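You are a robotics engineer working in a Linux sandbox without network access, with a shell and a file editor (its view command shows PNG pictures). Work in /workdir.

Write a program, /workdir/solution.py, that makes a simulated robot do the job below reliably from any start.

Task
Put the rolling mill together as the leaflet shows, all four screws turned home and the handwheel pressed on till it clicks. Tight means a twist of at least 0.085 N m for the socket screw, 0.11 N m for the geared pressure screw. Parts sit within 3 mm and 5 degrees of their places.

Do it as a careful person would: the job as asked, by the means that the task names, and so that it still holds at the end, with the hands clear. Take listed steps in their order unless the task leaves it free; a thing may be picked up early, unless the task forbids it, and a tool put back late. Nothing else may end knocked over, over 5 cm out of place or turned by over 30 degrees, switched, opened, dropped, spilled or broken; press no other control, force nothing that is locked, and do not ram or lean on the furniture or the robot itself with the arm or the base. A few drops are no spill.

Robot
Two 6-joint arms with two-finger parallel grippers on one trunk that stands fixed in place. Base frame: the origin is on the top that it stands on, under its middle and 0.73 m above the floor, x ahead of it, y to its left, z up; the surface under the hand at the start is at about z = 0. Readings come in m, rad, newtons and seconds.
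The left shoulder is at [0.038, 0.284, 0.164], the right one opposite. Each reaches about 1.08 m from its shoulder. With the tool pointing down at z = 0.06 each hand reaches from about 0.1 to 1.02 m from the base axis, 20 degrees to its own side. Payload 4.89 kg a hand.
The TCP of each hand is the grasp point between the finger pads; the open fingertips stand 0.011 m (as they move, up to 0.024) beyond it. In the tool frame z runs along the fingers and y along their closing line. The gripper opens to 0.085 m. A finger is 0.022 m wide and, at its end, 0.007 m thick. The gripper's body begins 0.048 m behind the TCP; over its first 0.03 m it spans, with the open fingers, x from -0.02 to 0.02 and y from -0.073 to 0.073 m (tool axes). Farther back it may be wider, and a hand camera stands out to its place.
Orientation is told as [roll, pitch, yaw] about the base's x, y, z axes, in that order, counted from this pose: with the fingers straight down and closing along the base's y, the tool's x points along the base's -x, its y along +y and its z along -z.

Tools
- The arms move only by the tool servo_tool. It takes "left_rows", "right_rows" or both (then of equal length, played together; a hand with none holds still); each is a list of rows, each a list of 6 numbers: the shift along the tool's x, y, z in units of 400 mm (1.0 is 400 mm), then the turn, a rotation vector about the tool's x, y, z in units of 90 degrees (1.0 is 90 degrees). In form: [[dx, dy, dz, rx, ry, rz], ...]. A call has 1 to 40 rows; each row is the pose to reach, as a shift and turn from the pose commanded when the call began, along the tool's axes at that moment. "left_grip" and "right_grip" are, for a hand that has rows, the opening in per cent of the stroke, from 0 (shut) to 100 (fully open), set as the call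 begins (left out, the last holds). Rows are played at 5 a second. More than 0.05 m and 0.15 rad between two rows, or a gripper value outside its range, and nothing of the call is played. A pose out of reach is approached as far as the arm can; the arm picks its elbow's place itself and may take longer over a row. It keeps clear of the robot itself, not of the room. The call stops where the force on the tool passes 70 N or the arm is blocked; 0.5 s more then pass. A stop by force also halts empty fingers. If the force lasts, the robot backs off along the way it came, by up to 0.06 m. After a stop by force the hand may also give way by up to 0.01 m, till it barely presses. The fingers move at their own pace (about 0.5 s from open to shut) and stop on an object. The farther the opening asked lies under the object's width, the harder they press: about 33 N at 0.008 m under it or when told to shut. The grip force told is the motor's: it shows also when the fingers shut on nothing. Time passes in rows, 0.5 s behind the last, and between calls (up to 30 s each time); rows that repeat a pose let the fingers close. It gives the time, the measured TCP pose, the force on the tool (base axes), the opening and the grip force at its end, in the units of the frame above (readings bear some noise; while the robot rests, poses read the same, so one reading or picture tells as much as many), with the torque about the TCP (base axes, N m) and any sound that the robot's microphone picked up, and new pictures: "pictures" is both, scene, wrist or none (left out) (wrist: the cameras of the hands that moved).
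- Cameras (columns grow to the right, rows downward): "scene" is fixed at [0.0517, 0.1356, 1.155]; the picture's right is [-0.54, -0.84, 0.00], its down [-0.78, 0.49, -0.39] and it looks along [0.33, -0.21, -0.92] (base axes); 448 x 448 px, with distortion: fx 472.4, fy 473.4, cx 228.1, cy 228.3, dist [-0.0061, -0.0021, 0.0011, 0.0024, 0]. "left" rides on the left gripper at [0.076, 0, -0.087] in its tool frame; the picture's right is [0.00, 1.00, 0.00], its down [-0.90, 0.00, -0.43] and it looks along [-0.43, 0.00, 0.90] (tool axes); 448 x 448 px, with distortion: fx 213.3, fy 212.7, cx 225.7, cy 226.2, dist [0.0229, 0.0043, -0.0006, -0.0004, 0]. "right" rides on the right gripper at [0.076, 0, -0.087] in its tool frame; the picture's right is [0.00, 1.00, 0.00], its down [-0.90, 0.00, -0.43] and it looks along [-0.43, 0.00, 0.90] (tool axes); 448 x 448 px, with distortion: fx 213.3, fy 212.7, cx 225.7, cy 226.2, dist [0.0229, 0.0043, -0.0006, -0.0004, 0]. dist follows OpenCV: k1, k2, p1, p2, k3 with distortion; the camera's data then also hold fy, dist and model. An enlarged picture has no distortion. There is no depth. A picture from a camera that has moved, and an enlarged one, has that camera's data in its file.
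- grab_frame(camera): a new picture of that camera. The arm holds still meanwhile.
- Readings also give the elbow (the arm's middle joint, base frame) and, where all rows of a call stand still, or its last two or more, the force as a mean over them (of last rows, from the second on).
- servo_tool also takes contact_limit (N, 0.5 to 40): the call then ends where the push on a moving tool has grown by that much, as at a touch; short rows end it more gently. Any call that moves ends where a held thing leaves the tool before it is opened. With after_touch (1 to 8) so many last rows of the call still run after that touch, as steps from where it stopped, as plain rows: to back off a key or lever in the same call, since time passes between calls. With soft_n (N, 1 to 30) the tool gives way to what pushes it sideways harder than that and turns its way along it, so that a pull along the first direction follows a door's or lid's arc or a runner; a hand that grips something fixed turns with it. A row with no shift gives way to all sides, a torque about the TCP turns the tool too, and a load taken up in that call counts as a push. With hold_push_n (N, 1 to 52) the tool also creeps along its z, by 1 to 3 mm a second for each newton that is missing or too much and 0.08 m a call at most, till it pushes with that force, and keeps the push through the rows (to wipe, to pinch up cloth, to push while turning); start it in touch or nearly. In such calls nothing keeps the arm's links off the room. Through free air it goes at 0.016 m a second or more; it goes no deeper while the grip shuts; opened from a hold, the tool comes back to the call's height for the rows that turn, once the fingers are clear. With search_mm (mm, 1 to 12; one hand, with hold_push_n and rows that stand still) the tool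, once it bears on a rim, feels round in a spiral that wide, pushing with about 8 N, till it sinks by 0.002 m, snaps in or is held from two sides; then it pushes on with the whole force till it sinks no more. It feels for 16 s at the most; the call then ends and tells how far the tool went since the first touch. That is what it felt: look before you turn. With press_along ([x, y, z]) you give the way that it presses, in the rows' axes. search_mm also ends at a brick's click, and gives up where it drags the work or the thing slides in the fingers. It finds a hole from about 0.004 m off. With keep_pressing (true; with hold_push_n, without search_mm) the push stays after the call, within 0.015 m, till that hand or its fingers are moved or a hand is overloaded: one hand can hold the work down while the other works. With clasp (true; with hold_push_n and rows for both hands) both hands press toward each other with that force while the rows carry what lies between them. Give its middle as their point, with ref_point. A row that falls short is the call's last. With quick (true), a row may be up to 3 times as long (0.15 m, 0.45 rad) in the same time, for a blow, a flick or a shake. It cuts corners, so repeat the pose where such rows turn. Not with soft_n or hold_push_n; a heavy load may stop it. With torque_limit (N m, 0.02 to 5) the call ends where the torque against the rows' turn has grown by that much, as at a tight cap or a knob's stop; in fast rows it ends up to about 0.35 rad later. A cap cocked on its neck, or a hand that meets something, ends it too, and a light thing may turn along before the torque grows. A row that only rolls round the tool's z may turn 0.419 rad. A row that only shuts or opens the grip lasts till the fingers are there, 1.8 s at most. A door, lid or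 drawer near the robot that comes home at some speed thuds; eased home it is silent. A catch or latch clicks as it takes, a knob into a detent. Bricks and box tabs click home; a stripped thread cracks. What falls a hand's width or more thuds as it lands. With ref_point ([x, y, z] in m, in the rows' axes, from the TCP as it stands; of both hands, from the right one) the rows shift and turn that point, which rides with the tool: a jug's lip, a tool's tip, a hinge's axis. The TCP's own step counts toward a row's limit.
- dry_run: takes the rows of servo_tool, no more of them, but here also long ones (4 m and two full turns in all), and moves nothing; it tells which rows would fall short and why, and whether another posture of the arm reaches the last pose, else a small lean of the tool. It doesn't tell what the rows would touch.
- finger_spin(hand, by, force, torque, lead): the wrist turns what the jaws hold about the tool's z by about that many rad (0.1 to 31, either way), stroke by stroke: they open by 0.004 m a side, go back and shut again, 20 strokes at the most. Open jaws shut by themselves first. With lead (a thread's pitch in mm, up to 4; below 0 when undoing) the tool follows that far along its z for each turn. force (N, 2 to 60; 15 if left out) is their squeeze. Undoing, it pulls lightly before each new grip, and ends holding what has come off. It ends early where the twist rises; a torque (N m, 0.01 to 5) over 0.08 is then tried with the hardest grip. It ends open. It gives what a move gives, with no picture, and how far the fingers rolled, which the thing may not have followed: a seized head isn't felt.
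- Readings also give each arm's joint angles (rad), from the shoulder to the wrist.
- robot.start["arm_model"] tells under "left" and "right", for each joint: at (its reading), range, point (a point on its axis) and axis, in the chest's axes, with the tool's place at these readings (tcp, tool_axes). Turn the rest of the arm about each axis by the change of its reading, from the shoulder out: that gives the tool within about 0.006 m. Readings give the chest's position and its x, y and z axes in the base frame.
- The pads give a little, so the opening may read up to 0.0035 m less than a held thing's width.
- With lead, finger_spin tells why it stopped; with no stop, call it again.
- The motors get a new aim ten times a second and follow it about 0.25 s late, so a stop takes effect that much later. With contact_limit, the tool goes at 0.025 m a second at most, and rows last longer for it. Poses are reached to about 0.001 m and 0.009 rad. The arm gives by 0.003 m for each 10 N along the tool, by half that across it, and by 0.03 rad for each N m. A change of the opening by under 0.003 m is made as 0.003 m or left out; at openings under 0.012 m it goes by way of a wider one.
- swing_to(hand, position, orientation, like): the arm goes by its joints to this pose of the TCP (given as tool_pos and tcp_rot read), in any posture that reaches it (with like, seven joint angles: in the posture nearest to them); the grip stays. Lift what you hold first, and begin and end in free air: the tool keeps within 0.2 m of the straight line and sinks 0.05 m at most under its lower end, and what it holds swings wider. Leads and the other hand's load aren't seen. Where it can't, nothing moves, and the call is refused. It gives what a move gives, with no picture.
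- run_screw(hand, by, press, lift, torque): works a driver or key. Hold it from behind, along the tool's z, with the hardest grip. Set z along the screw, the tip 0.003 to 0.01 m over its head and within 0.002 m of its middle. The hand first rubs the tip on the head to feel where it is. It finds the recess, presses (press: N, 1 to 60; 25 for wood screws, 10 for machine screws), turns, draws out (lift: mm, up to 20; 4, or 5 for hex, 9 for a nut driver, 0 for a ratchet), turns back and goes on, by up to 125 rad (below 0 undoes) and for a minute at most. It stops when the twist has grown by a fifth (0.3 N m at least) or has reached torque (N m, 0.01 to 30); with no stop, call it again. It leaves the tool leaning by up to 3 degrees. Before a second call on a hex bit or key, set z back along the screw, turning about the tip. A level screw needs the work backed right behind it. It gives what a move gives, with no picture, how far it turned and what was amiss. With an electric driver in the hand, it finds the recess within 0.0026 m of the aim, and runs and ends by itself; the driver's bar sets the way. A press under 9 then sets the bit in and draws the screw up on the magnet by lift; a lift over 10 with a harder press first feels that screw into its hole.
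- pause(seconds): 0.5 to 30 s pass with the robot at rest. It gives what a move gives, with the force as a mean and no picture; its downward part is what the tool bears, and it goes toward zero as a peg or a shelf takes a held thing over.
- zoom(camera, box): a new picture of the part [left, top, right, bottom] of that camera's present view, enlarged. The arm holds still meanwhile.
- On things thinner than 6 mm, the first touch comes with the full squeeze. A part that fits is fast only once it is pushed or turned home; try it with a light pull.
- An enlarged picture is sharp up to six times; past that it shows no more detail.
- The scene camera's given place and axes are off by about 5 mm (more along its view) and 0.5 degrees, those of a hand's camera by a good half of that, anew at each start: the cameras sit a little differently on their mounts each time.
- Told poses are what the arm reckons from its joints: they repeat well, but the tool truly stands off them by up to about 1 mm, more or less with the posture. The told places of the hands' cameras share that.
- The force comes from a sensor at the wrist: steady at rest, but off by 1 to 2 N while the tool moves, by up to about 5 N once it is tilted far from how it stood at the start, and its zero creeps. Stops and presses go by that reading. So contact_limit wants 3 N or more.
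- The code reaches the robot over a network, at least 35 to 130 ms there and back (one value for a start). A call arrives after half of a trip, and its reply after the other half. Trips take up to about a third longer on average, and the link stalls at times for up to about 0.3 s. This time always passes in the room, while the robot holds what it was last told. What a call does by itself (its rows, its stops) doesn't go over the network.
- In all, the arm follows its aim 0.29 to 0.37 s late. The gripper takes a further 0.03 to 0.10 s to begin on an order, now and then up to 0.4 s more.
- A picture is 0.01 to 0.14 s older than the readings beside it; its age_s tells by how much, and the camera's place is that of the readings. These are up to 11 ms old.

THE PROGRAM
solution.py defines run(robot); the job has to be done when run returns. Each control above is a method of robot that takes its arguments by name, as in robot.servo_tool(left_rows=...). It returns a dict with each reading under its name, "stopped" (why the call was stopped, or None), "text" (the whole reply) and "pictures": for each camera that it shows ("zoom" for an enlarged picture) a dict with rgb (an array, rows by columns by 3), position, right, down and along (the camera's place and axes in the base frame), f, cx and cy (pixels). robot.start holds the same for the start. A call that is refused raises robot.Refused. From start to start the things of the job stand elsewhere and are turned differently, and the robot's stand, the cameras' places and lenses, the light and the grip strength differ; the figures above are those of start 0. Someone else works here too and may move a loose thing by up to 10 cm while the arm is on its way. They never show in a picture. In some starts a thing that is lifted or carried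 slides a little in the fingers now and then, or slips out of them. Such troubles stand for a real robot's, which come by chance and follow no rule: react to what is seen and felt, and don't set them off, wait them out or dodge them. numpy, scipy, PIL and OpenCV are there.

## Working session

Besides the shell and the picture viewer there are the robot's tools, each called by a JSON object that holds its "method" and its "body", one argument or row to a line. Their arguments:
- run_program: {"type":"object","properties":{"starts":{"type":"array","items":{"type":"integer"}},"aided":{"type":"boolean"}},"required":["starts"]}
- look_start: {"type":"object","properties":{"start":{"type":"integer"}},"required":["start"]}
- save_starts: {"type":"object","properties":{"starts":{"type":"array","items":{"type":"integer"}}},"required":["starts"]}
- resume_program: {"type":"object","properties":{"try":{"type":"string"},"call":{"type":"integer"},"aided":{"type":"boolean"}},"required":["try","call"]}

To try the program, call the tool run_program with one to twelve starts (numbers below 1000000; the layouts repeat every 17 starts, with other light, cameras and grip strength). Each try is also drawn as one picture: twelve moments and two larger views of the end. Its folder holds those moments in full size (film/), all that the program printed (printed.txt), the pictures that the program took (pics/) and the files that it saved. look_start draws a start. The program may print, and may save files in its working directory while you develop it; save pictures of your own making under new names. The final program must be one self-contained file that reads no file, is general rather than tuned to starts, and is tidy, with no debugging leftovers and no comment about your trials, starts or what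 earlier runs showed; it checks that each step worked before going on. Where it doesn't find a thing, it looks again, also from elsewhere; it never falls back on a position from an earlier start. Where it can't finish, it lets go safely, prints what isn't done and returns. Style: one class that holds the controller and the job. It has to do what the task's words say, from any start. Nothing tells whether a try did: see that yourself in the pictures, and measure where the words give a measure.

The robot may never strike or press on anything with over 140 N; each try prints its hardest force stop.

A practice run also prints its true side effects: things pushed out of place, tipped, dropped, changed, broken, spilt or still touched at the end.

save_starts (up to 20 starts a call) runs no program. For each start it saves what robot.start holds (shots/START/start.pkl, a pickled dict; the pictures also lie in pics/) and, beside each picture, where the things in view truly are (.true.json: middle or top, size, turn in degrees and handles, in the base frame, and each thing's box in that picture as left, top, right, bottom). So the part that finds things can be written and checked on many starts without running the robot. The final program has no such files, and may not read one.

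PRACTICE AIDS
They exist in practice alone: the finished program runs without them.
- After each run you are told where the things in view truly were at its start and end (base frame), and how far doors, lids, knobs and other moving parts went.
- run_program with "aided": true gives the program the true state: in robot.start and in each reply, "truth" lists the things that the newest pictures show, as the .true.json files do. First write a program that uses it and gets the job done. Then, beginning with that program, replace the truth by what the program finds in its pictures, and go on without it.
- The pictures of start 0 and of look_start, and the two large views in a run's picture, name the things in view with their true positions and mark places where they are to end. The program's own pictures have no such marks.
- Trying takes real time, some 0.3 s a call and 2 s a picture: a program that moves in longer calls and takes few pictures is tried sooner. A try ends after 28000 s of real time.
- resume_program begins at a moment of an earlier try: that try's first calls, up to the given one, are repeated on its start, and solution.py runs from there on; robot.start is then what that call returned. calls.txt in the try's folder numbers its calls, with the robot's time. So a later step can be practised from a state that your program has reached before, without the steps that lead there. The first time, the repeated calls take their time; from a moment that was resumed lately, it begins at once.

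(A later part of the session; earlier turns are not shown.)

```bash
cd /workdir && cat src/20_arm.py src/30_parts.py
```

```text
# ---------------------------------------------------------------- the arms

HANDS = ("left", "right")
MIRROR = {"left": np.eye(4), "right": np.diag([1.0, -1.0, 1.0, 1.0])}
SHOULDER = np.array([0.06, 0.42, 0.164])
UPPER_ARM, FOREARM, WRIST_OFFSET, WRIST, HAND = 0.425, 0.392, 0.134, 0.1, 0.242
JOINT_LOW = np.array([-2.967, -1.658, 0.035, -1.152, -2.967, -3.054])
JOINT_HIGH = np.array([2.967, 1.955, 2.862, 4.765, 2.967, 3.054])
ARM_RADIUS = 0.06
ROW_UNITS = np.array([0.4] * 3 + [PI / 2] * 3)
RESOLUTION = np.array([0.0006] * 3 + [0.005] * 3)
CAMERA = np.array([0.076, 0.0, -0.087])
UP = np.array([0.0, 0.0, 1.0])


def cross(a, b):
    return np.array([a[1] * b[2] - a[2] * b[1], a[2] * b[0] - a[0] * b[2], a[0] * b[1] - a[1] * b[0]])


def joints(hand, tool, margin=0.0):
    """Joint angles for a tool pose with the elbow up, or None where there are none."""
    tool = MIRROR[hand] @ tool @ MIRROR[hand]
    x, z = tool[:3, 0], tool[:3, 2]
    wrist = tool[:3, 3] - HAND * z - SHOULDER
    radius = np.hypot(wrist[0], wrist[1])
    if radius < WRIST_OFFSET + 0.03:
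        return None
    pan = -np.arctan2(wrist[1], wrist[0]) - np.arcsin(WRIST_OFFSET / radius)
    out, side = np.array([np.cos(pan), -np.sin(pan), 0.0]), np.array([np.sin(pan), np.cos(pan), 0.0])
    link = cross(z, side)
    if norm(link) < 0.25:
        return None
    link /= norm(link)
    far, high = (wrist - WRIST * link) @ out, wrist[2] - WRIST * link[2]
    bend = (far ** 2 + high ** 2 - UPPER_ARM ** 2 - FOREARM ** 2) / (2 * UPPER_ARM * FOREARM)
    if abs(bend) > 1:
        return None
    elbow = np.arccos(bend)
    lift = np.arctan2(far, high) - np.arctan2(FOREARM * np.sin(elbow), UPPER_ARM + FOREARM * bend)
    pitch = (lift + elbow + PI / 2 - np.arctan2(link @ out, link[2]) - JOINT_LOW[3]) % (2 * PI) + JOINT_LOW[3]
    q = np.array([pan, lift, elbow, pitch, np.arccos(-z @ side), np.arctan2(cross(link, x) @ z, -link @ x)])
    slack = margin * np.array([1, 1, 2, 1, 1, 1])
    return q if (q > JOINT_LOW + slack).all() and (q < JOINT_HIGH - margin).all() else None


def posture(hand, q):
    """The tool's pose at these joint angles, and points down the middle of the forearm and wrist."""
    out, side = np.array([np.cos(q[0]), -np.sin(q[0]), 0.0]), np.array([np.sin(q[0]), np.cos(q[0]), 0.0])
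    upper, fore, link = (np.sin(a) * out + np.cos(a) * UP for a in (q[1], q[1] + q[2], q[1] + q[2] - q[3] + PI / 2))
    z = np.sin(q[4]) * cross(side, link) - np.cos(q[4]) * side
    x = np.sin(q[5]) * cross(z, link) - np.cos(q[5]) * link
    elbow = SHOULDER + UPPER_ARM * upper
    first = elbow + FOREARM * fore
    second = first - WRIST_OFFSET * side
    third = second + WRIST * link
    tool = shift(*third + HAND * z)
    tool[:3, :3] = np.column_stack([x, cross(z, x), z])
    spine = np.vstack([np.linspace(elbow, first, 8), first + 0.02 * side, (first + second) / 2, second,
                       second - 0.025 * link, third, third - 0.025 * z, third + 0.05 * z, third + 0.1 * z])
    return MIRROR[hand] @ tool @ MIRROR[hand], apply(MIRROR[hand], spine)


def fingertip(width):
    """How far the fingertips stand beyond the TCP at this opening (both in mm)."""
    return 24 - 13 * ((width / 2 - 4) / 38.5) ** 2


def jaws(width, grow=0.0):
    """The palm and the fingers at this opening."""
    half, tip = width / 2, fingertip(width)
    span = max(62, half + 31)
    extents = [(-20, 20, -span, span, -95, -48)]
    for s in (1, -1):
        extents += [(-11, 11, *sorted((s * half, s * (half + 7.5))), tip - 6, tip),
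                    (-11, 11, *sorted((s * half, s * (half + 13.5))), tip - 38, tip - 6),
                    (-19, 19, *sorted((s * half, s * (half + 30))), tip - 55, tip - 38),
                    (-20, 20, *sorted((s * 13, s * (half + 31))), -48, min(tip - 50, -30))]
    return [box(*np.add(e, [-grow, grow] * 3), "black") for e in extents]


@functools.cache
def gripper(width):
    """The whole hand with its camera, for telling distances."""
    return body(jaws(width) + [box(-30, 30, -40, 40, -100, -78, "black"), rod(40, -150, -95, "black"),
                               box(-59, -30, -18, 18, -120, -78, "black"), box(30, 62, -18, 18, -125, -98, "black"),
                               box(60, 100, -18, 18, -118, -79, "black")], 7)


def spaced(poses, metres, radians):
    """Evenly spread poses along a dense path, no further apart than given; the first is left out."""
    steps = np.array([untwist(inv(a) @ b) for a, b in zip(poses, poses[1:])])
    run = np.r_[0, np.cumsum(np.maximum(norm(steps[:, :3], axis=1) / metres, norm(steps[:, 3:], axis=1) / radians))]
    marks = np.interp(np.linspace(0, run[-1], int(run[-1]) + 2)[1:], run, np.arange(len(poses)))
    index = np.minimum(marks.astype(int), len(steps) - 1)
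    return [poses[i] @ twist(steps[i] * (m - i)) for i, m in zip(index, marks)]


def sweep(hand, start, goal):
    """The tool's path when all joints turn evenly, or None."""
    a, b = joints(hand, start), joints(hand, goal)
    if a is None or b is None:
        return None
    return [posture(hand, q)[0] for q in np.linspace(a, b, 3 + int(8 * np.abs(b - a).max()))]


def viewpoint(target, distance, yaw, tilt):
    """Tool pose whose camera sees the target, clear of the fingers, from that far and that much off the vertical."""
    tool = turn("z", yaw) @ turn("y", 0.1 - tilt) @ DOWN
    tool[:3, 3] = target - tool[:3, :3] @ (CAMERA + distance * np.array([-np.sin(0.1), 0.0, np.cos(0.1)]))
    return tool


def upright(x, y, z, yaw=0.0):
    return shift(x, y, z) @ turn("z", yaw) @ DOWN


# ---------------------------------------------------------------- the mill and what stands around it (mm)

X, Y, Z = np.eye(3)
SIDE_ON = turn("x", PI / 2)
ALONG_Y = turn("x", -PI / 2)


def at(x, y, z):
    return shift(x * MM, y * MM, z * MM)


def spins(axis, count):
    return [turn(axis, 2 * PI * k / count) for k in range(count)]


def grips(centre, across, toward, width, depths, leans, mounts=False, cost=0.0):
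    """Grasps that close along across, the fingertips a depth past centre, leaned (degrees) about the closing line."""
    found = []
    for lean, (rank, depth), sign in itertools.product(leans, enumerate(depths), (1, -1)):
        z = apply(twist([0, 0, 0, *across * np.radians(lean)]), toward)
        pose = at(*centre + z * (depth - fingertip(width)))
        pose[:3, :3] = np.column_stack([cross(sign * across, z), sign * across, z])
        found.append(Record(pose=pose, width=width, mounts=mounts, cost=cost + 0.4 * rank + mounts * abs(lean) / 30))
    return found


def kind(name, solids, spacing=2.0, grasps=(), symmetries=(np.eye(4),), rests=(np.eye(4),), axis=None, **more):
    bulk = body(solids, 6)
    low, high = bulk.points.min(0), bulk.points.max(0)
    rests = [shift(z=-apply(rest, np.vstack([edges_of(solids)[:, :3]]))[:, 2].min()) @ rest for rest in rests]
    grasps = sorted(grasps, key=lambda grasp: grasp.cost)
    tones = list(dict.fromkeys(s.tone for s in sorted(solids, key=lambda s: -np.ptp(s.a, axis=0).prod() * (s.z1 - s.z0))))
    return Record(name=name, solids=solids, shape=model(solids, spacing), bulk=bulk, centre=(low + high) / 2,
                  radius=norm(bulk.points - (low + high) / 2, axis=1).max(), grasps=grasps, symmetries=symmetries,
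                  rests=rests, axis=axis, tones=tones, **more)


ALL_ROUND = range(-180, 180, 15)
ON_SIX_SIDES = [np.eye(4), turn("y", PI / 2), turn("x", PI / 2), turn("y", PI)]


def slider(name, height, top, bottom, tone, hold, **more):
    """One of the flanged blocks that slide between the posts; its grooves run along y."""
    arc = circle(7.4, n=12)[:7]

    def outline(half):
        return [(-half, 0), *(arc[::-1] if bottom else []), (half, 0),
                (half, height), *(arc * [1, -1] + [0, height] if top else []), (-half, height)]

    solids = [prism(outline(13), -9.6, 9.6, tone, SIDE_ON), prism(outline(17), 9.6, 15.5, tone, SIDE_ON),
              prism(outline(17), -15.5, -9.6, tone, SIDE_ON)]
    middle = Z * height / 2
    grasps = grips(Z * height, Y, -Z, 31, [hold], [0], True) + grips(middle, Y, -Z, 31, [4, 0, -4], ALL_ROUND)
    grasps += grips(middle + 10 * Y, X, -Z, 34, [4, 0, -4], ALL_ROUND, cost=1.0)
    flips = [np.eye(4)] + [at(0, 0, height) @ turn("x", PI)] * (top and bottom)
    return kind(name, solids, 1.5, grasps, [s @ f for s in spins("z", 2) for f in flips],
                ON_SIX_SIDES[:3 if top and bottom else 4], **more)


def roller(name, stub, **more):
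    solids = [rod(18, -30, 30, "steel", ALONG_Y), rod(7, -66, 65, "steel", ALONG_Y),
              rod(19.5, 65, 77, "black", ALONG_Y)] + [rod(6, -87, -66, "steel", ALONG_Y)] * stub
    grasps = grips(0 * Z, X, -Z, 36, [10, 7], [0], True) + grips(0 * Z, X, -Z, 36, [7], [-45, -30, -15, 15, 30, 45])
    return kind(name, solids, 2.5, grasps, spins("y", 24), axis="y", **more)


def guard():
    solids = [prism([(27, -13), (27, 13), (-27, 13), (-27, -13), (-24.3, -13), (-24.3, 10.3), (24.3, 10.3),
                     (24.3, -13)], 0, 115.3, "red"), box(-27, 27, -13, 13, 115.3, 118, "red")]
    grasps = grips(118 * Z, X, -Z, 54, [22], [0], True) + grips(104 * Z, X, -Z, 54, [6, 2], range(-105, 106, 15))
    rests = [np.eye(4), turn("x", PI / 2), turn("x", -PI / 2), turn("y", PI / 2)]
    return kind("guard", solids, 3.0, grasps, rests=rests, entry=113, free=126, drop=0)


def bridge():
    solids = [box(-16, 16, -38, 38, 0, 12, "blue"), rod(8, 12, 24, "steel"), rod(4, 24, 40, "steel")]
    for y in (-47, 47):
        holes = [circle(3.4, -25, y, 16), circle(4.2, 0, y, 16), circle(3.4, 25, y, 16)]
        solids.append(box(-36, 36, y - 9, y + 9, 0, 12, "blue", holes=holes))
    grasps = grips(6 * Z, X, -Z, 32, [4, 2], [0], True) + grips(6 * Z, X, -Z, 32, [-1, -3], [-45, -30, -15, 15, 30, 45])
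    return kind("bridge", solids, 2.0, grasps, spins("z", 2), entry=9, free=9, drop=0)


def socket_screw():
    solids = [rod(3, 0, 20, "black"), rod(5, 20, 26, "black")]
    grasps = []
    for lean in (30, 45, 60, 75):
        slant = np.radians(lean)
        edge = np.array([np.cos(slant), 0, -np.sin(slant)])
        corner = 3.4 / (np.cos(slant) - 0.1 * np.sin(slant))
        grasps += grips(19.5 * Z + (11 - min(corner, 20)) * edge, Y, -Z, 10, [0], [lean], True)
    for along in (23, 16, 30):
        grasps += grips(along * Z, Y, -X, 10, [3, 1.5], [-6, 10, -22], cost=abs(along - 23) / 14)
    for aside, (swivel, slant) in itertools.product(range(-10, 11, 2), [(0, -0.4), (0, 0.25)]
                                                    + [(s, -0.1) for s in np.radians(range(-30, 31, 10))]):
        x, y, z = (turn("y", slant) @ turn("x", swivel))[:3, :3].T
        if abs(aside + 13 * y[2]) < 11.5 and abs(aside - 13 * y[2]) < 12:
            grasps += grips(13 * Z + aside * y, z, -x, 27, [2.5], [0], cost=1 + abs(aside) / 10 + abs(swivel))
    return kind("socket screw", solids, 0.8, grasps, spins("z", 24), [turn("y", np.radians(-84.3))], "z",
                entry=20, free=20, drop=8, thread=Record(pitch=1.0, width=10, tips=21.4, twist=0.15))


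def geared_screw():
    solids = [rod(4, 0, 30, "steel"), prism(cog(20, 21.6, 24.6, 4, 2), 30, 40, "brass"), rod(8, 40, 42, "brass")]
    grasps = grips(35 * Z, Y, -Z, 45, [5], [0], True) + grips(35 * Z, Y, -Z, 45, [4], [-60, -45, -30, -15, 15, 30, 45, 60])
    return kind("geared screw", solids, 1.5, grasps, spins("z", 24), [np.eye(4), turn("y", np.radians(57))], "z",
                entry=18.5, free=18.5, drop=0, thread=Record(pitch=1.25, width=45, tips=33.5, twist=0.22))


def tee():
    solids = [prism(cog(20, 21.6, 24.6, 4, 2), 0, 10, "steel"), rod(8.5, 10, 42, "steel"),
              rod(3.5, -35, 35, "steel", at(0, 0, 35) @ ALONG_Y)]
    grasps = grips(30 * Z, X, -Z, 17, [10], [0, -15, 15, -30, 30], True) + grips(30 * Z, X, -Z, 17, [6], [-45, 45])
    return kind("tee", solids, 1.5, grasps, spins("z", 2), entry=16, free=16, drop=0)


def wheel():
    solids = [prism(circle(47, n=48), -6, 6, "black", ALONG_Y, [circle(37, n=48)]),
              rod(12, -6, 14, "black", ALONG_Y, holes=[circle(6, n=16)])]
    grasps = grips(47 * Z, Y, -Z, 12, [14], [0], True)
    return kind("wheel", solids, 2.5, grasps, spins("y", 36), axis="y", entry=21, free=21, drop=8)


def frame():
    solids = [box(-55, 55, -70, 100, 0, 10, "blue"), box(-30, 30, -38.3, 38.3, 10, 33, "blue"),
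              box(-33.3, 33.3, 85, 90, 10, 14, "blue")]
    for s in (-1, 1):
        solids += [box(-35.7, 35.7, s * 38.3, s * 55.7, 10, 47.5, "blue"), box(s * 28.3, s * 33.3, 55.7, 85, 10, 14, "blue"),
                   box(s * 13.7, s * 35.7, s * 38.3, s * 55.7, 47.5, 127, "blue"), rod(3, 127, 135, "steel", x=s * 25, y=s * 47),
                   box(-s * 13.7, -s * 35.7, s * 38.3, s * 55.7, 47.5, 127, "blue", holes=[circle(3, -s * 25, s * 47, 16)])]
    return kind("frame", solids, 2.5)


def roller_rest():
    solids = [box(-66, 66, -99, 91, 0, 6, "wood")]
    for y in (-47, 47):
        solids += [box(-55, 55, y - 5, y + 5, 6, 24, "wood")]
        solids += [box(x - 4, x + 4, y - 5, y + 5, 24, 32, "wood") for x in (-48, -24, 24, 48)]
    return kind("rest", solids, 4.0)


def board():
    solids = [box(-232, 54, -186, 77, 0, 6, "wood"), box(-105, -83, -75.5, 49.5, 6, 27, "wood"),
              box(-218, -192, -168.5, -82.5, 6, 18, "wood"), box(-208, -168, 37, 43, 6, 13, "wood"),
              box(-208, -168, -23, -17, 6, 13, "wood"), box(-17, 13, -156, -126, 6, 47, "wood"),
              box(-30, 30, -13, -7, 6, 24, "wood"), box(-30, 30, 7, 13, 6, 24, "wood")]
    return kind("board", solids, 5.0)


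def hex_key():
    return kind("key", [rod(3, 0, 104, "black"), box(-8, 8, -28, 28, 104, 120, "yellow")], 3.0)


def leaflet():
    return kind("leaflet", [box(0, 4, -214, 214, 0, 303, "white", turn("y", 0.51))], 10.0)


KINDS = {k.name: k for k in (
    slider("bearing", 18, True, False, "bronze", 10, entry=79.5, free=89, drop=20),
    slider("saddle", 37, True, True, "white", 12, entry=61.5, free=71, drop=0),
    slider("block", 18, False, True, "black", 8, entry=24.5, free=34, drop=14),
    roller("long roller", True, entry=18, free=91, drop=0), roller("short roller", False, entry=18, free=54, drop=0),
    guard(), bridge(), socket_screw(), geared_screw(), tee(), wheel(),
    frame(), roller_rest(), board(), hex_key(), leaflet())}

LEAFLET_ORDER = [
    ("bearing", at(0, 47, 47.5)), ("bearing", at(0, -47, 47.5)), ("long roller", at(0, 0, 65.5)),
    ("saddle", at(0, 47, 65.5)), ("saddle", at(0, -47, 65.5)), ("short roller", at(0, 0, 102.5)),
    ("block", at(0, 47, 102.5)), ("block", at(0, -47, 102.5)), ("guard", at(0, 71, 10)), ("bridge", at(0, 0, 127)),
    ("socket screw", at(-25, 47, 119)), ("socket screw", at(25, -47, 119)),
    ("geared screw", at(0, 47, 120.5)), ("geared screw", at(0, -47, 120.5)),
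    ("tee", at(0, 0, 151)), ("wheel", at(0, -80, 65.5))]

TRUNK = body([rod(55, 0, 100, "black"), box(-45, 45, -100, 100, 100, 170, "black"), rod(35, 170, 900, "black"),
              rod(78, 0, 240, "black", x=60, y=420), rod(78, 0, 240, "black", x=60, y=-420)], 25)


def middle(thing):
    return apply(thing.pose, thing.kind.centre)


def levelled(part_kind, pose):
    """A round part's pose, turned about its axis so that one of the other axes lies level."""
    up = pose[2, :3]
    if part_kind.axis is None or abs(up["xyz".index(part_kind.axis)]) > 0.999:
        return pose
    return pose @ (turn("z", np.arctan2(up[1], up[0])) if part_kind.axis == "z" else turn("y", np.arctan2(up[0], up[2])))


def settled(part_kind, pose, table):
    """The pose laid exactly flat on the table or the board, if it nearly is so; else None."""
    for rest, symmetry in itertools.product(part_kind.rests, part_kind.symmetries):
        now = levelled(part_kind, pose) @ symmetry
        lean = cross(now[:3, :3] @ rest[2, :3], Z)
        if norm(lean) < 0.045 and now[2, :3] @ rest[2, :3] > 0:
            pivot = shift(*apply(pose, part_kind.centre))
            flat = pivot @ twist([0, 0, 0, *lean]) @ inv(pivot)
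            height = (flat @ now)[2, 3] - rest[2, 3] - table
            for support in (0.0, 6 * MM):
                if abs(height - support) < 3 * MM:
                    return shift(z=support - height) @ flat @ pose
    return None
```

```bash
cd /workdir && cat src/35_finding.py src/50_control.py
```

```text
# ---------------------------------------------------------------- finding things in a picture

def lens(pic):
    """The matrix that takes directions in the base frame to the picture's pixels."""
    return np.array([[pic.f, 0, pic.centre[0]], [0, pic.f, pic.centre[1]], [0, 0, 1]]) @ pic.pose[:3, :3].T


def on_plane(pic, xy, height):
    """Where the rays through these pixels meet a level plane."""
    xy, eye = np.asarray(xy, float), pic.pose[:3, 3]
    rays = np.concatenate([xy, np.ones_like(xy[..., :1])], -1) @ inv(lens(pic)).T
    return eye + rays * (height - eye[2]) / np.minimum(rays[..., 2:], -0.2)


def from_above(tiles):
    """One picture that looks straight down, put together from enlarged ones taken from the same place."""
    eye = tiles[0].pose[:3, 3]
    corners = np.vstack([on_plane(t, [(0, 0), (448, 0), (0, 448), (448, 448)], 0.0) for t in tiles]) - eye
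    pixel = eye[2] / 650
    low, high = (v.clip(-eye[2], eye[2]) / pixel for v in (corners.min(0), corners.max(0)))
    size = (int(high[0] - low[0]), int(high[1] - low[1]))
    raw = dict(position=eye, right=X, down=-Y, along=-Z, f=650.0, cx=-low[0], cy=high[1], rgb=np.zeros((*size[::-1], 3), np.uint8))
    blank, free = picture(raw), np.zeros(size[::-1], np.uint8)
    for tile in tiles:
        warp = lens(blank) @ inv(lens(tile))
        clear = 1 - silhouette(tile.own, tile)
        inside = cv2.warpPerspective(cv2.copyMakeBorder(clear[1:-1, 1:-1], 1, 1, 1, 1, cv2.BORDER_CONSTANT), warp, size,
                                     flags=cv2.INTER_NEAREST)
        rgb, both = cv2.warpPerspective(tile.rgb, warp, size).astype(np.float32), (inside & free) > 0
        if both.sum() > 200:
            rgb *= np.median((raw["rgb"][both] + 1.0) / (rgb[both] + 1.0))
        raw["rgb"][inside > 0] = rgb[inside > 0].clip(0, 255)
        free |= inside
    pic = picture(raw)
    pic.hand, pic.own, pic.free = tiles[0].hand, [], cv2.erode(free, np.ones((5, 5), np.uint8)) > 0
    return pic


def paint(mask, solid, pose, pic, corner=(0, 0), scale=1.0, value=1):
    """Fills the part of the mask that the solid covers."""
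    def pixels(outline, z):
        points = apply(pose @ solid.pose, np.c_[outline, np.full(len(outline), z)])
        return np.round((project(pic, points) - corner) * scale * 8).clip(-1e6, 1e6).astype(np.int32)

    ends = [[pixels(loop, z) for loop in solid.loops] for z in (solid.z0, solid.z1)]
    if len(solid.loops) > 1 and np.ptp(solid.loops[1]) > 0.02:
        for loops in ends:
            cv2.fillPoly(mask, loops, value, shift=3)
        for a, b in zip(*ends):
            for side in np.stack([a, np.roll(a, 1, 0), np.roll(b, 1, 0), b], 1):
                cv2.fillConvexPoly(mask, side, value, shift=3)
    else:
        cv2.fillConvexPoly(mask, cv2.convexHull(np.vstack([ends[0][0], ends[1][0]])), value, shift=3)


def silhouette(placed, pic):
    """The pixels that these pairs of solids and their pose cover."""
    mask = np.zeros(pic.rgb.shape[:2], np.uint8)
    for solids, pose in placed:
        for solid in solids:
            paint(mask, solid, pose, pic)
    return mask


# Ranges of greenness, warmth and brightness, each counted from the table's.
TONES = {"table": (-0.055, 0.06, -0.2, 0.28, -1.2, 0.9), "wood": (-0.19, -0.03, 0.49, 0.95, -1.0, 0.8),
         "white": (-0.2, -0.065, -0.15, 0.32, -0.1, 2.0), "steel": (-0.2, -0.065, -0.17, 0.4, -0.55, 2.0),
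         "black": (-0.26, -0.05, -0.2, 0.4, -3.0, -0.12), "blue": (-0.19, 0.0, -1.0, -0.19, -1.3, 0.9),
         "brass": (0.02, 0.3, 0.25, 1.6, -1.0, 2.0), "bronze": (-0.03, 0.17, 0.6, 2.0, -1.3, 1.2),
         "red": (-1.0, -0.24, 0.4, 2.0, -2.2, 0.6), "yellow": (0.05, 0.5, 0.6, 2.0, -0.6, 1.5)}
ALIKE = [{"white", "steel", "black"}, {"brass", "bronze", "yellow"}, {"wood"}, {"blue"}, {"red"}]


def shades(pic):
    red, green, blue = np.moveaxis(np.log(cv2.GaussianBlur(pic.rgb.astype(np.float32), (0, 0), 1.0) + 10), 2, 0)
    return np.dstack([green - (red + blue) / 2, red - blue, green])


def table_shade(pics):
    values = np.vstack([shades(pic)[pic.free][::7] for pic in pics])
    return np.median(values[(abs(values[:, 0] - 0.13) < 0.07) & (abs(values[:, 1]) < 0.35)], axis=0)


def sort_tones(pic, table):
    """Notes how much each pixel looks like each material."""
    values, pic.looks = shades(pic) - table, {}
    for tone, ranges in TONES.items():
        low, high = np.float32(ranges[::2]), np.float32(ranges[1::2])
        inside = np.minimum(values - low, high - values) / np.float32([0.03, 0.1, 0.25])
        pic.looks[tone] = (np.minimum(np.minimum(inside[..., 0], inside[..., 1]), inside[..., 2]) + 0.5).clip(0, 1)


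def evidence(part_kind, pic, known, region):
    """For each of the kind's materials: 1 where it shows, -1 where it doesn't, 0 where that can't be told."""
    layers = []
    for tone in part_kind.tones:
        alike = next(group for group in ALIKE if tone in group)
        taken = silhouette([([s for s in t.kind.solids if s.tone in alike or t.kind.name == "leaflet"], t.pose)
                            for t in known], pic)
        taken = cv2.dilate(taken, np.ones((5, 5), np.uint8)) > 0
        layers.append(np.where(taken, -0.5, 2 * pic.looks[tone] * region - 1) * pic.free)
    return np.dstack(layers).astype(np.float32)


def stencil_match(part_kind, pose, pic, layers, scale, slack):
    """Slides the kind's outline over the evidence by up to slack pixels; the best match and the pose there."""
    centre = apply(pose, part_kind.centre)
    middle_xy = project(pic, centre)
    xy = project(pic, apply(pose, part_kind.bulk.points[::3])) * scale
    corner = np.floor(xy.min(0)).astype(int) - 6
    size = np.ceil(xy.max(0)).astype(int) + 7 - corner
    if size.max() > 400:
        return -1.0, pose
    labels = np.zeros(size[::-1], np.uint8)
    for solid in sorted(part_kind.solids, key=lambda s: apply(pose @ s.pose, [0, 0, (s.z0 + s.z1) / 2])[2]):
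        paint(labels, solid, pose, pic, corner / scale, scale, 1 + part_kind.tones.index(solid.tone))
    ring = cv2.dilate(labels, np.ones((7, 7), np.uint8)) * (labels == 0)
    stencil = np.dstack([(labels == k) / np.count_nonzero(labels) - (ring == k) / np.count_nonzero(ring)
                         for k in range(1, 1 + len(part_kind.tones))]).astype(np.float32)
    window = cv2.warpAffine(layers, np.float32([[1, 0, slack - corner[0]], [0, 1, slack - corner[1]]]),
                            tuple(int(v) for v in size + 2 * slack), flags=cv2.INTER_NEAREST)
    _, best, _, where = cv2.minMaxLoc(cv2.matchTemplate(window, stencil, cv2.TM_CCORR))
    return best / 2, shift(*on_plane(pic, middle_xy + (np.array(where) - slack) / scale, centre[2]) - centre) @ pose


def sightings(part_kind, pic, known, region, support, rests):
    """Poses at which the picture may show a thing of this kind, each with how well its outline matches."""
    radius = part_kind.radius * pic.f / (pic.pose[2, 3] - rests[0][2, 3])
    scale = min(1.0, (18 + 100 * part_kind.radius) / radius)
    layers = cv2.resize(evidence(part_kind, pic, known, region), None, fx=scale, fy=scale, interpolation=cv2.INTER_AREA)
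    main = np.atleast_3d(layers)[..., 0].clip(0)
    reach = radius * scale
    mass = cv2.GaussianBlur(main, (0, 0), 0.3 * reach) - 0.8 * cv2.GaussianBlur(main, (0, 0), 0.9 * reach)
    found = []
    for _ in range(8):
        _, most, _, peak = cv2.minMaxLoc(mass)
        if most < 0.09:
            break
        cv2.circle(mass, peak, int(0.9 * reach), 0, -1)
        options = []
        for rest in rests:
            centre = apply(rest, part_kind.centre)
            height = support(on_plane(pic, np.array(peak) / scale, centre[2]))
            place = on_plane(pic, np.array(peak) / scale, centre[2] + height)
            for yaw in np.arange(0, 2 * PI / rest_symmetry(part_kind, rest), PI / 12):
                pose = shift(*place) @ turn("z", yaw) @ shift(*-centre) @ rest
                options.append(stencil_match(part_kind, pose, pic, layers, scale, int(0.6 * reach)))
        for score, pose in sorted(options, key=lambda o: -o[0])[:6]:
            if score > 0.2:
                pivot = shift(*apply(pose, part_kind.centre))
                found.append(max((stencil_match(part_kind, pivot @ turn("z", a) @ inv(pivot) @ pose, pic, layers, scale, 4)
                                  for a in (-0.09, 0, 0.09)), key=lambda o: o[0]))
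    return found


def rest_symmetry(part_kind, rest):
    """How many times the resting thing looks the same in one turn about the vertical."""
    return sum((rest @ s @ inv(rest))[2, 2] > 0.999 for s in part_kind.symmetries)
# ---------------------------------------------------------------- the controller and the job

PARKED = {"left": upright(0.38, 0.6, 0.45), "right": upright(0.38, -0.6, 0.45)}
STAND_OFF = 0.1


class RollingMill:
    """Finds the parts of the rolling mill and puts it together. A step that goes wrong raises RuntimeError."""

    def __init__(self, robot):
        self.robot = robot
        self.readings = dict(robot.start)
        self.cameras = {}
        for hand in HANDS:
            pic = picture(robot.start["pictures"][hand])
            self.cameras[hand] = Record(mount=inv(self.tool(hand)) @ pic.told, f=pic.f, centre=pic.centre,
                                        error=np.eye(4), frame=None)
        self.aims = {hand: self.tool(hand) for hand in HANDS}
        self.things = []
        self.frame = None
        self.table, self.wall = 0.0, np.inf
        self.held = None

    # ------------------------------------------------------------ moving

    def call(self, control, **arguments):
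        reply = getattr(self.robot, control)(**arguments)
        self.readings.update(reply)
        return reply

    def tool(self, hand):
        pose = shift(*self.readings[hand + "_tool_pos"])
        pose[:3, :3] = Rotation.from_euler("xyz", self.readings[hand + "_tcp_rot"]).as_matrix()
        return pose @ DOWN

    def width(self, hand):
        return self.readings[hand + "_width"] / MM

    def rows(self, hand, poses):
        back, rows = inv(self.aims[hand]), [np.zeros(6)]
        for pose in poses:
            row = untwist(back @ pose)
            other_way = row[3:] * (1 - 2 * PI / max(norm(row[3:]), 1e-9))
            row[3:] = min(row[3:], other_way, key=lambda r: norm(r - rows[-1][3:]) + 9 * (norm(row[3:]) < 1e-6) * norm(r))
            rows.append(row)
        return {hand + "_rows": (np.array(rows[1:]) / ROW_UNITS).tolist()}

    def play(self, hand, poses, **options):
        """Goes through the poses; tells whether it got through without a stop."""
        for first in range(0, len(poses), 18):
            batch = poses[first:first + 18]
            stopped = self.call("servo_tool", **self.rows(hand, batch), **options)["stopped"]
            aim, tool = batch[-1], self.tool(hand)
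            if stopped:
                aim = min(spaced([self.aims[hand]] + batch, 0.0005, 0.005), key=lambda p: apart(p, tool))
            # The arm reaches its aim only to within its resolution, which is not worth correcting for.
            error = untwist(inv(aim) @ tool)
            self.aims[hand] = aim @ twist(error - 0.75 * error.clip(-RESOLUTION, RESOLUTION))
            self.check_hold(hand)
            if stopped or ("hold_push_n" not in options and (norm(error[:3]) > 0.005 or norm(error[3:]) > 0.02)):
                return False
        return True

    def check_hold(self, hand):
        if self.held and self.held.hand == hand:
            self.held.part.pose = self.tool(hand) @ self.held.grip
            if self.width(hand) < self.held.width - 5:
                part, self.held = self.held.part, None
                part.state = "lost"
                raise RuntimeError(f"the {part.kind.name} slipped out")

    def fingers(self, hand, width):
        self.call("servo_tool", **{hand + "_rows": [[0.0] * 6], hand + "_grip": float(np.clip(width / 0.85, 0, 100))})

    def glide(self, hand, goal, limit=None, stride=0.02):
        """A straight move, which ends at a push of limit newtons; tells whether it got there."""
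        options = {"contact_limit": limit} if limit else {}
        return self.play(hand, spaced([self.aims[hand], goal], stride, 0.12), **options)

    def scenery(self, *left_out):
        left_out += (self.held.part,) if self.held else ()
        return gather([(TRUNK, np.eye(4))] + [(t.kind.bulk, t.pose) for t in self.things
                                              if t.state != "lost" and not any(t is o for o in left_out)])

    def clearance(self, world, hand, tool, width, load=(), enough=0.03):
        """How far the arm, the gripper and its load keep from the things around; below zero if out of reach."""
        q = joints(hand, tool, 0.04)
        if q is None:
            return -1.0
        spine = posture(hand, q)[1]
        arm = min(distances(world, spine).min(), spine[:, 2].min(), self.wall - spine[:, 0].max()) - ARM_RADIUS
        hand_alone = apply(tool, gripper(round(width)).points)
        if hand_alone[:, 2].min() < self.table - MM:
            return -1.0
        moving = gather([(gripper(round(width)), tool)] + [(bulk, tool @ grip) for bulk, grip in load])
        return min(arm, self.wall - moving.points[:, 0].max(), gap(moving, world, enough))

    def shortfall(self, hand, path):
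        """Why the arm itself could not follow the path, or None."""
        poses = spaced([self.aims[hand]] + path, 0.1, 0.35)
        return self.robot.dry_run(**self.rows(hand, poses[:40])).get(f"{hand} hand would fall short")

    def route(self, hand, goal, then=()):
        """Legs of a way to the goal over everything on the table, or None."""
        start, world, width = self.aims[hand], self.scenery(), self.width(hand)
        load = [(self.held.part.kind.bulk, self.held.grip)] if self.held and self.held.hand == hand else []
        outline = gather([(gripper(round(width)), np.eye(4))] + load).points

        def room(pose):
            return self.clearance(world, hand, pose, width, load)

        def raised(pose, height):
            return shift(z=max(0.0, height - apply(pose, outline)[:, 2].min())) @ pose

        def clear(leg, most):
            need = max(min(most, room(leg[0]), room(leg[-1])) - 2 * MM, min(room(start), 0.0) - MM)
            return all(room(pose) > need for pose in spaced(leg, 0.02, 0.2))

        hub = upright(0.45, 0.3 * MIRROR[hand][1, 1], 0.42)
        heights = ([0.0] * int(apart(start, goal) < 0.15) + [0.14, 0.21]) * bool(self.things) + [0.29]
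        for between, height in itertools.product(([], [hub]), heights if room(goal) > 0 else []):
            stops = [raised(start, height), *between, raised(goal, height)]
            across = [sweep(hand, a, b) for a, b in zip(stops, stops[1:])]
            if not all(across) or (0 < height < 0.29 and min(map(room, stops)) < 0.012):
                continue
            up, down = [start, stops[0]], [stops[-1], goal]
            if clear(up, 0.006) and clear(down, 0.006) and all(clear(leg, 0.02) for leg in across):
                legs = [leg for leg in [up, *across, down] if apart(leg[0], leg[-1]) > 1e-5] or [[start, goal]]
                trouble = self.shortfall(hand, [pose for leg in legs for pose in leg] + list(then))
                if not trouble:
                    return legs
                if "no clear posture" in trouble:
                    break
        return None

    def travel(self, hand, goal, then=()):
        """Takes the hand to the goal through free air, if there is a way, and the poses in then can follow."""
        other = HANDS[hand == "left"]
        if goal is not PARKED[hand] and apart(self.tool(other), PARKED[other]) > 0.03:
            self.travel(other, PARKED[other])
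        legs = self.route(hand, goal, then)
        if legs is None:
            return False
        if not self.play(hand, [p for leg in legs for p in spaced(leg, 0.044, 0.13) + [leg[-1]]][:-1]):
            raise RuntimeError(f"the {hand} arm was stopped on its way")
        return apart(self.tool(hand), goal) < 0.015
```

```bash
cd /workdir && cat src/60_look.py src/70_handle.py src/75_drive.py src/80_job.py
```

```text
    # ------------------------------------------------------------ looking

    def enlarge(self, hand, column, row, half):
        camera = self.cameras[hand]
        half = int(np.clip(half, 37, 224))
        column, row = (int(np.clip(v, half, 448 - half)) for v in (column, row))
        reply = self.robot.zoom(camera=hand, box=[column - half, row - half, column + half, row + half])
        pic = picture(reply["pictures"]["zoom"])
        pic.hand, pic.pose = hand, pic.told @ camera.error
        pic.own = [(jaws(self.width(hand), 2.0), self.tool(hand))]
        return pic

    def snap(self, hand, centre, radius):
        """An enlarged picture of what lies within radius of a point."""
        camera = self.cameras[hand]
        x, y, z = apply(inv(self.tool(hand) @ camera.mount), centre)
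        return self.enlarge(hand, *camera.centre + camera.f * np.array([x, y]) / z, camera.f * radius / z)

    def portrait(self, hand, thing, spare=0.012):
        return self.snap(hand, middle(thing), thing.kind.radius + spare)

    def cover(self, thing, pics):
        """Notes in each picture what may stand in front of the thing."""
        for pic in pics:
            eye, ray = pic.pose[:3, 3], middle(thing) - pic.pose[:3, 3]
            pic.covers = list(pic.own)
            for other in self.things:
                nearest = eye + ray * np.clip((middle(other) - eye) @ ray / (ray @ ray), 0, 1)
                if other is not thing and other.state != "lost" \
                        and norm(middle(other) - nearest) < other.kind.radius + thing.kind.radius:
                    pic.covers.append((other.kind.solids, other.pose))

    def match(self, thing, pics, sigma, reaches=(12, 6, 3), axes=np.eye(3), starts=(np.eye(4),)):
        """The thing's pose that fits the pictures best, and how well it does."""
        self.cover(thing, pics)
        poses = [fit(thing.kind.shape, thing.pose @ start, pics, sigma, reaches, axes) for start in starts]
        scores = [agreement(thing.kind.shape, pose, pics) for pose in poses]
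        return poses[int(np.argmax(scores))], max(scores)

    def set_frame(self, pose):
        self.frame.pose, self.table = pose, pose[2, 3]
        for thing in self.things:
            if thing.state == "mounted":
                thing.pose = pose @ thing.seat

    def calibrate(self, hand):
        """Finds how the hand's camera sits on its mount from views all round the frame."""
        camera, shape, pics = self.cameras[hand], self.frame.kind.shape, []
        views = [viewpoint(middle(self.frame), 0.28, yaw, tilt)
                 for yaw, tilt in ((-1.6, 0.6), (0.0, 0.1), (0.0, 0.6), (1.6, 0.6), (2.6, 0.2), (-2.6, 0.5))]
        for view in sorted((v for v in views if joints(hand, v) is not None), key=lambda v: joints(hand, v)[5]):
            if self.travel(hand, view):
                pics.append(self.portrait(hand, self.frame, 0.0))
        start, x = self.frame.pose, np.zeros(12)
        sigma = np.array([0.005, 0.005, 0.002, 0.003, 0.003, 0.03] + [0.003] * 3 + [0.006] * 3)
        for reach in (20, 12, 6, 3, 3) * bool(pics):
            self.cover(self.frame, pics)
            marks = list(filter(None, (edge_marks(shape, self.frame.pose, pic, reach) for pic in pics)))
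            x = solve(marks, lambda v: [project(m.pic, apply(start @ twist(v[:6]), shape.points[m.seen]),
                                                m.pic.told @ twist(v[6:])) for m in marks],
                      sigma, np.geomspace(reach / 1.7, max(reach / 4, 0.9), 6), x)
            self.set_frame(start @ twist(x[:6]))
            for pic in pics:
                pic.pose = pic.told @ twist(x[6:])
        camera.error, camera.frame = twist(x[6:]), self.frame.pose
        return pics

    def aim(self, hand):
        """Measures how the held part sits in the fingers and where the frame stands, both from here."""
        part, tool = self.held.part, self.tool(hand)
        pic = self.portrait(hand, part, 0.006)
        part.pose, score = self.match(part, [pic], [0.003, 0.001, 0.002, 0.005, 0.06, 0.005], (24, 12, 6, 3),
                                      tool[:3, :3])
        self.held.grip = inv(tool) @ part.pose
        self.set_frame(self.cameras[hand].frame)
        pic = self.snap(hand, apply(self.frame.pose, [0, 0, 0.1]), 0.085)
        self.set_frame(self.match(self.frame, [pic], [0.002, 0.002, 0.001, 0, 0, 0.003], (8, 4, 3))[0])
        return score

    # ------------------------------------------------------------ choosing a grasp

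    def pickings(self, world, hand, part_kind, pose, grasp):
        """The best way to take a part at this pose with this grasp, or None."""
        now, pose, options = joints(hand, self.tool(hand)), levelled(part_kind, pose), []
        for symmetry in part_kind.symmetries:
            tool = pose @ symmetry @ grasp.pose
            q = joints(hand, tool, 0.1) if tool[2, 2] < -0.3 else None
            if q is not None and joints(hand, tool @ shift(z=-STAND_OFF), 0.1) is not None:
                cost = grasp.cost + 3 * (1 + tool[2, 2]) + 0.1 * np.abs(q - now).max() + 4 * max(0.0, q[2] - 2.45)
                options.append((cost, tool))
        best = None
        for cost, tool in sorted(options, key=lambda o: o[0]):
            if best and best.cost <= cost:
                break
            if apply(tool, gripper(grasp.width).points)[:, 2].min() < 0.9 * MM \
                    or any(apart(tool, bad) < 0.02 for bad in self.barred[hand]):
                continue
            path = [tool @ shift(z=-d) for d in (0.0, 0.015, 0.04, 0.07, STAND_OFF)] + [shift(z=0.04) @ tool]
            for spare in (20, 12, 7):
                opening = min(grasp.width + spare, 85)
                room = self.clearance(world, hand, tool, opening, enough=0.008)
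                if room > 0.8 * MM:
                    room = min([room, self.clearance(world, hand, tool, grasp.width, enough=0.008)]
                               + [self.clearance(world, hand, p, opening, enough=0.008) for p in path[1:]])
                total = cost + 0.03 * (20 - spare) + 3 * (1 - room / 0.008) ** 2
                if room > 0.8 * MM and (not best or total < best.cost):
                    best = Record(cost=total, hand=hand, grasp=grasp, tool=tool, opening=opening)
                if room > 0.006:
                    break
        return best

    def placings(self, world, hand, part_kind, seat, grasp):
        """The best way to bring a part held with this grasp to its seat, or None."""
        best, way = None, self.way_in(part_kind)
        for symmetry in part_kind.symmetries:
            tool = self.frame.pose @ seat @ symmetry @ grasp.pose
            q = joints(hand, tool, 0.15)
            if tool[2, 2] > -0.2 or q is None:
                continue
            cost = 2 * (1 + tool[2, 2]) - tool[2, 0] + 0.05 * abs(q[5]) + 0.3 * abs(q[4] - PI / 2) \
                + 0.3 * max(0.0, q[3] - 2.5) + 4 * max(0.0, q[2] - 2.45)
            if best and best.cost <= cost:
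                continue
            short, opening = self.lowest(world, hand, tool, way, grasp.width, part_kind.drop), grasp.width + 7
            if short is None:
                continue
            path = [shift(*way * d * MM) @ tool for d in np.linspace(short, part_kind.free + 15, 5)[1:]]
            room = min(self.clearance(world, hand, p, opening, enough=0.008) for p in path + [path[-1] @ shift(z=-0.05)])
            cost += 0.05 * short + (1 - room / 0.008) ** 2
            if room > 1.2 * MM and (not best or cost < best.cost):
                best = Record(cost=cost, tool=tool, short=short)
        return best

    def lowest(self, world, hand, tool, way, width, most):
        """How many mm short of the seat the hand has to stop to keep clear of the mill, or None."""
        for short in np.arange(0, most + 0.1, 1.0):
            pose = shift(*way * short * MM) @ tool
            if all(self.clearance(world, hand, pose, w, enough=0.003) > 1.5 * MM for w in (width, width + 7)):
                return short
        return None

    def way_in(self, part_kind):
        """The direction from a part's seat back to where it comes from."""
        return self.frame.pose[:3, :3] @ (-Y if part_kind.name == "wheel" else Z)

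    def plan(self, part, seat, hands=HANDS, pose=None):
        """The best hand and grasp that take the part straight to its seat, or None."""
        world, best = self.scenery(part), None
        for hand, grasp in itertools.product(hands, [g for g in part.kind.grasps if g.mounts]):
            pick = self.pickings(world, hand, part.kind, part.pose if pose is None else pose, grasp)
            if pick and (not best or pick.cost < best.cost):
                pick.place = self.placings(world, hand, part.kind, seat, grasp)
                if pick.place:
                    pick.cost += pick.place.cost + 1.5 * (self.cameras[hand].frame is None)
                    best = pick if not best or pick.cost < best.cost else best
        return best

    def detour(self, part, seat, hands=HANDS):
        """The best hand and grasp that take the part to a free place where it is easier to get at, or None."""
        world, part_kind = self.scenery(part), part.kind
        picks = []
        for grasp, hand in itertools.product(part_kind.grasps, hands):
            if len(picks) > 11 and grasp.cost > picks[11].cost:
                break
            pick = self.pickings(world, hand, part_kind, part.pose, grasp)
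            picks = sorted(picks + [pick] * bool(pick), key=lambda p: p.cost)
        for rest, spot, yaw in itertools.product(part_kind.rests, self.free_spots(part), np.arange(8) * PI / 4):
            pose = shift(*spot) @ turn("z", yaw) @ rest
            pose = shift(*(spot - apply(pose, part_kind.centre)) * [1, 1, 0]) @ pose
            for pick in picks:
                pick.put = self.pickings(world, pick.hand, part_kind, pose, pick.grasp)
                if pick.put and pick.put.cost < pick.cost + 2:
                    if rest is part_kind.rests[0] and not self.plan(part, seat, pose=pose):
                        break
                    return pick
        return None

    def free_spots(self, part, count=3):
        """Places on the bare table near the frame with room all round, the best first."""
        grid = np.array([(x, y, self.frame.pose[2, 3]) for x in np.arange(0.2, 0.62, 0.02)
                         for y in self.frame.pose[1, 3] + np.arange(-0.36, 0.37, 0.02)])
        world = self.scenery(part)
        room = np.min([distances(world, grid + h * Z).min(0) - spread for h, spread in ((0, 0), (0.12, 0.03))], axis=0)
        merit = np.minimum(room - part.kind.radius, 0.06) - 0.05 * norm(grid - self.frame.pose[:3, 3], axis=1)
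        spots = []
        for spot in grid[np.argsort(-merit)][:150]:
            if all(norm(spot - s) > 0.07 for s in spots):
                spots.append(spot)
        return spots[:count]

    # ------------------------------------------------------------ taking and putting

    def examine(self, hand, part, pics):
        """Fits a loose part to close pictures; tells whether the last of them shows it there."""
        starts = [turn("z", k * PI / 30) for k in range(3)] if part.kind.name in ("geared screw", "tee") else [np.eye(4)]
        part.pose, _ = self.match(part, pics, [0.005, 0.005, 0.003, 0.1, 0.1, 0.15], (24, 12, 6, 3), starts=starts)
        flat = settled(part.kind, part.pose, self.cameras[hand].frame[2, 3])
        if flat is not None:
            part.pose = flat
            part.pose, _ = self.match(part, pics[-1:], [0.002, 0.002, 0, 0, 0, 0.03], (6, 3))
        return agreement(part.kind.shape, part.pose, pics[-1:]) > 0.25

    def take(self, part, choose):
        """Looks at the part from close by and grips it in the way that choose finds; returns that choice."""
        pics, chosen = [], choose(HANDS)
        for _ in range(8):
            if chosen is None:
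                return None
            hand, over = chosen.hand, chosen.tool @ shift(z=-STAND_OFF)
            if self.cameras[hand].frame is None:
                self.calibrate(hand)
            pics = [pic for pic in pics if pic.hand == hand]
            if len(pics) > 1 and apart(self.tool(hand), over) < 0.04:
                break
            if abs(self.width(hand) - chosen.opening) > 3:
                self.fingers(hand, chosen.opening)
            if not pics and any(self.travel(hand, shift(z=0.04) @ over @ shift(y=side)) for side in (0.1, -0.1)):
                pics.append(self.portrait(hand, part, 0.02))
            if not self.travel(hand, over, [chosen.tool, shift(z=0.04) @ chosen.tool]):
                self.barred[hand].append(chosen.tool)
                chosen = choose(HANDS)
                continue
            pics.append(self.portrait(hand, part))
            if not self.examine(hand, part, pics):
                part.state = "lost"
                raise RuntimeError(f"the {part.kind.name} is not where it was")
            chosen = choose([hand]) or choose(HANDS)
        else:
            return None
        self.grip(part, chosen)
        return chosen

    def grip(self, part, chosen):
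        hand, tool, width = chosen.hand, chosen.tool, chosen.grasp.width
        if abs(self.width(hand) - chosen.opening) > 3:
            self.fingers(hand, chosen.opening)
        self.glide(hand, tool @ shift(z=-0.06))
        arrived = self.glide(hand, tool @ shift(z=-0.004), 6)
        if arrived:
            self.glide(hand, tool, 6, 0.002)
            self.fingers(hand, 0)
        if not arrived or not -4.5 < self.width(hand) - width < 3:
            self.fingers(hand, chosen.opening)
            self.glide(hand, self.tool(hand) @ shift(z=-STAND_OFF))
            part.state = "lost"
            raise RuntimeError(f"the fingers missed the {part.kind.name}")
        slip = untwist(inv(self.tool(hand)) @ tool) * [1, 0, 1, 0, 1, 0]
        self.held = Record(hand=hand, part=part, width=self.width(hand), nominal=inv(tool) @ part.pose,
                           grip=twist(slip) @ inv(tool) @ part.pose)
        self.glide(hand, shift(z=0.04) @ tool, stride=0.01)

    def let_go(self, hand, spare=7):
        held, self.held = self.held, None
        self.fingers(hand, held.width + spare + 1.5)

    def put_down(self, hand, tool):
        """Sets the held part on the table."""
        part = self.held.part
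        tool = tool @ self.held.nominal @ inv(self.held.grip)
        if not self.travel(hand, shift(z=0.04) @ tool, [tool]):
            raise RuntimeError(f"no way to put the {part.kind.name} down")
        self.glide(hand, shift(z=0.003) @ tool, 5)
        self.glide(hand, shift(z=-0.002) @ tool, 3, 0.001)
        self.let_go(hand, 14)
        self.glide(hand, self.aims[hand] @ shift(z=-0.06), stride=0.01)

    def insert(self, part, seat, chosen):
        """Brings the held part to its seat, or as near to it as the fingers can."""
        hand, part_kind = chosen.hand, part.kind
        way = self.way_in(part_kind)
        self.set_frame(self.cameras[hand].frame)
        place = self.placings(self.scenery(), hand, part_kind, seat, chosen.grasp)
        target = inv(self.frame.pose) @ place.tool @ self.held.nominal

        def tool_at(distance):
            return shift(*way * distance * MM) @ self.frame.pose @ target @ inv(self.held.grip)

        if not self.travel(hand, tool_at(part_kind.free + 15), [tool_at(place.short)]):
            raise RuntimeError(f"no way to the seat of the {part_kind.name}")
        self.aim(hand)
        self.glide(hand, tool_at(part_kind.free + 8))
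        self.glide(hand, tool_at(part_kind.entry + 2.5), 6)
        if not self.glide(hand, tool_at(part_kind.entry - 5), 5, 0.001):
            self.play(hand, [self.aims[hand]] * 3, hold_push_n=8, search_mm=3)
        if self.glide(hand, tool_at(place.short + 3), 8) and place.short == 0:
            self.glide(hand, tool_at(-1.5), 5, 0.001)
        elif place.short:
            self.glide(hand, tool_at(place.short), 5, 0.002)
        part.seat = target
        return (self.tool(hand) @ self.held.grip - self.frame.pose @ target)[:3, 3] @ way / MM


    # ------------------------------------------------------------ turning screws

    def stroke_range(self, hand, tool, width):
        """The pose that begins the longest clear turn of the hand about the tool's z, and how long that is."""
        world, step, best = self.scenery(), 0.2, (0.0, None)
        poses = [tool @ turn("z", k * step) for k in range(64)]
        wrists = [joints(hand, pose, 0.25) for pose in poses]
        clear = [q is not None and self.clearance(world, hand, pose, width, enough=0.002) > 0.8 * MM
                 for pose, q in zip(poses[:32], wrists)]
        for first in range(32):
            last = first
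            while clear[first] and last - first < 25 and clear[(last + 1) % 32] and wrists[last + 1] is not None \
                    and abs(wrists[last + 1][5] - wrists[last][5]) < 2 * step:
                last += 1
            best = max(best, ((last - first) * step, poses[first]), key=lambda b: b[0])
        return best[1], best[0]

    def roll(self, hand, angle, step, **options):
        """Turns the hand about the tool's z; tells whether it got through without a stop."""
        count = int(abs(angle) / step) + 1
        return self.play(hand, [self.aims[hand] @ turn("z", angle * k / count) for k in range(1, count + 1)], **options)
    # ------------------------------------------------------------ the job

    def mount(self, name, seat):
        self.barred = {hand: [] for hand in HANDS}
        loose = [t for t in self.things if t.kind.name == name and t.state == "loose"]
        plans = [(self.plan(t, seat), t) for t in loose]
        part = min(plans, key=lambda p: p[0].cost if p[0] else 99)[1]
        chosen = self.take(part, lambda hands: self.plan(part, seat, hands))
        if chosen is None:
            chosen = self.take(part, lambda hands: self.detour(part, seat, hands))
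            if chosen is None:
                raise RuntimeError(f"no grasp for the {name}")
            self.put_down(chosen.hand, chosen.put.tool)
            return self.mount(name, seat)
        hand = chosen.hand
        left = self.insert(part, seat, chosen)
        self.after_insert(part, seat, chosen, left)

    def after_insert(self, part, seat, chosen, left):
        hand = chosen.hand
        self.let_go(hand)
        part.state = "mounted"
        self.set_frame(self.frame.pose)
        self.glide(hand, self.tool(hand) @ shift(z=-0.03), 10)
        self.glide(hand, self.tool(hand) @ shift(z=-0.06))
```

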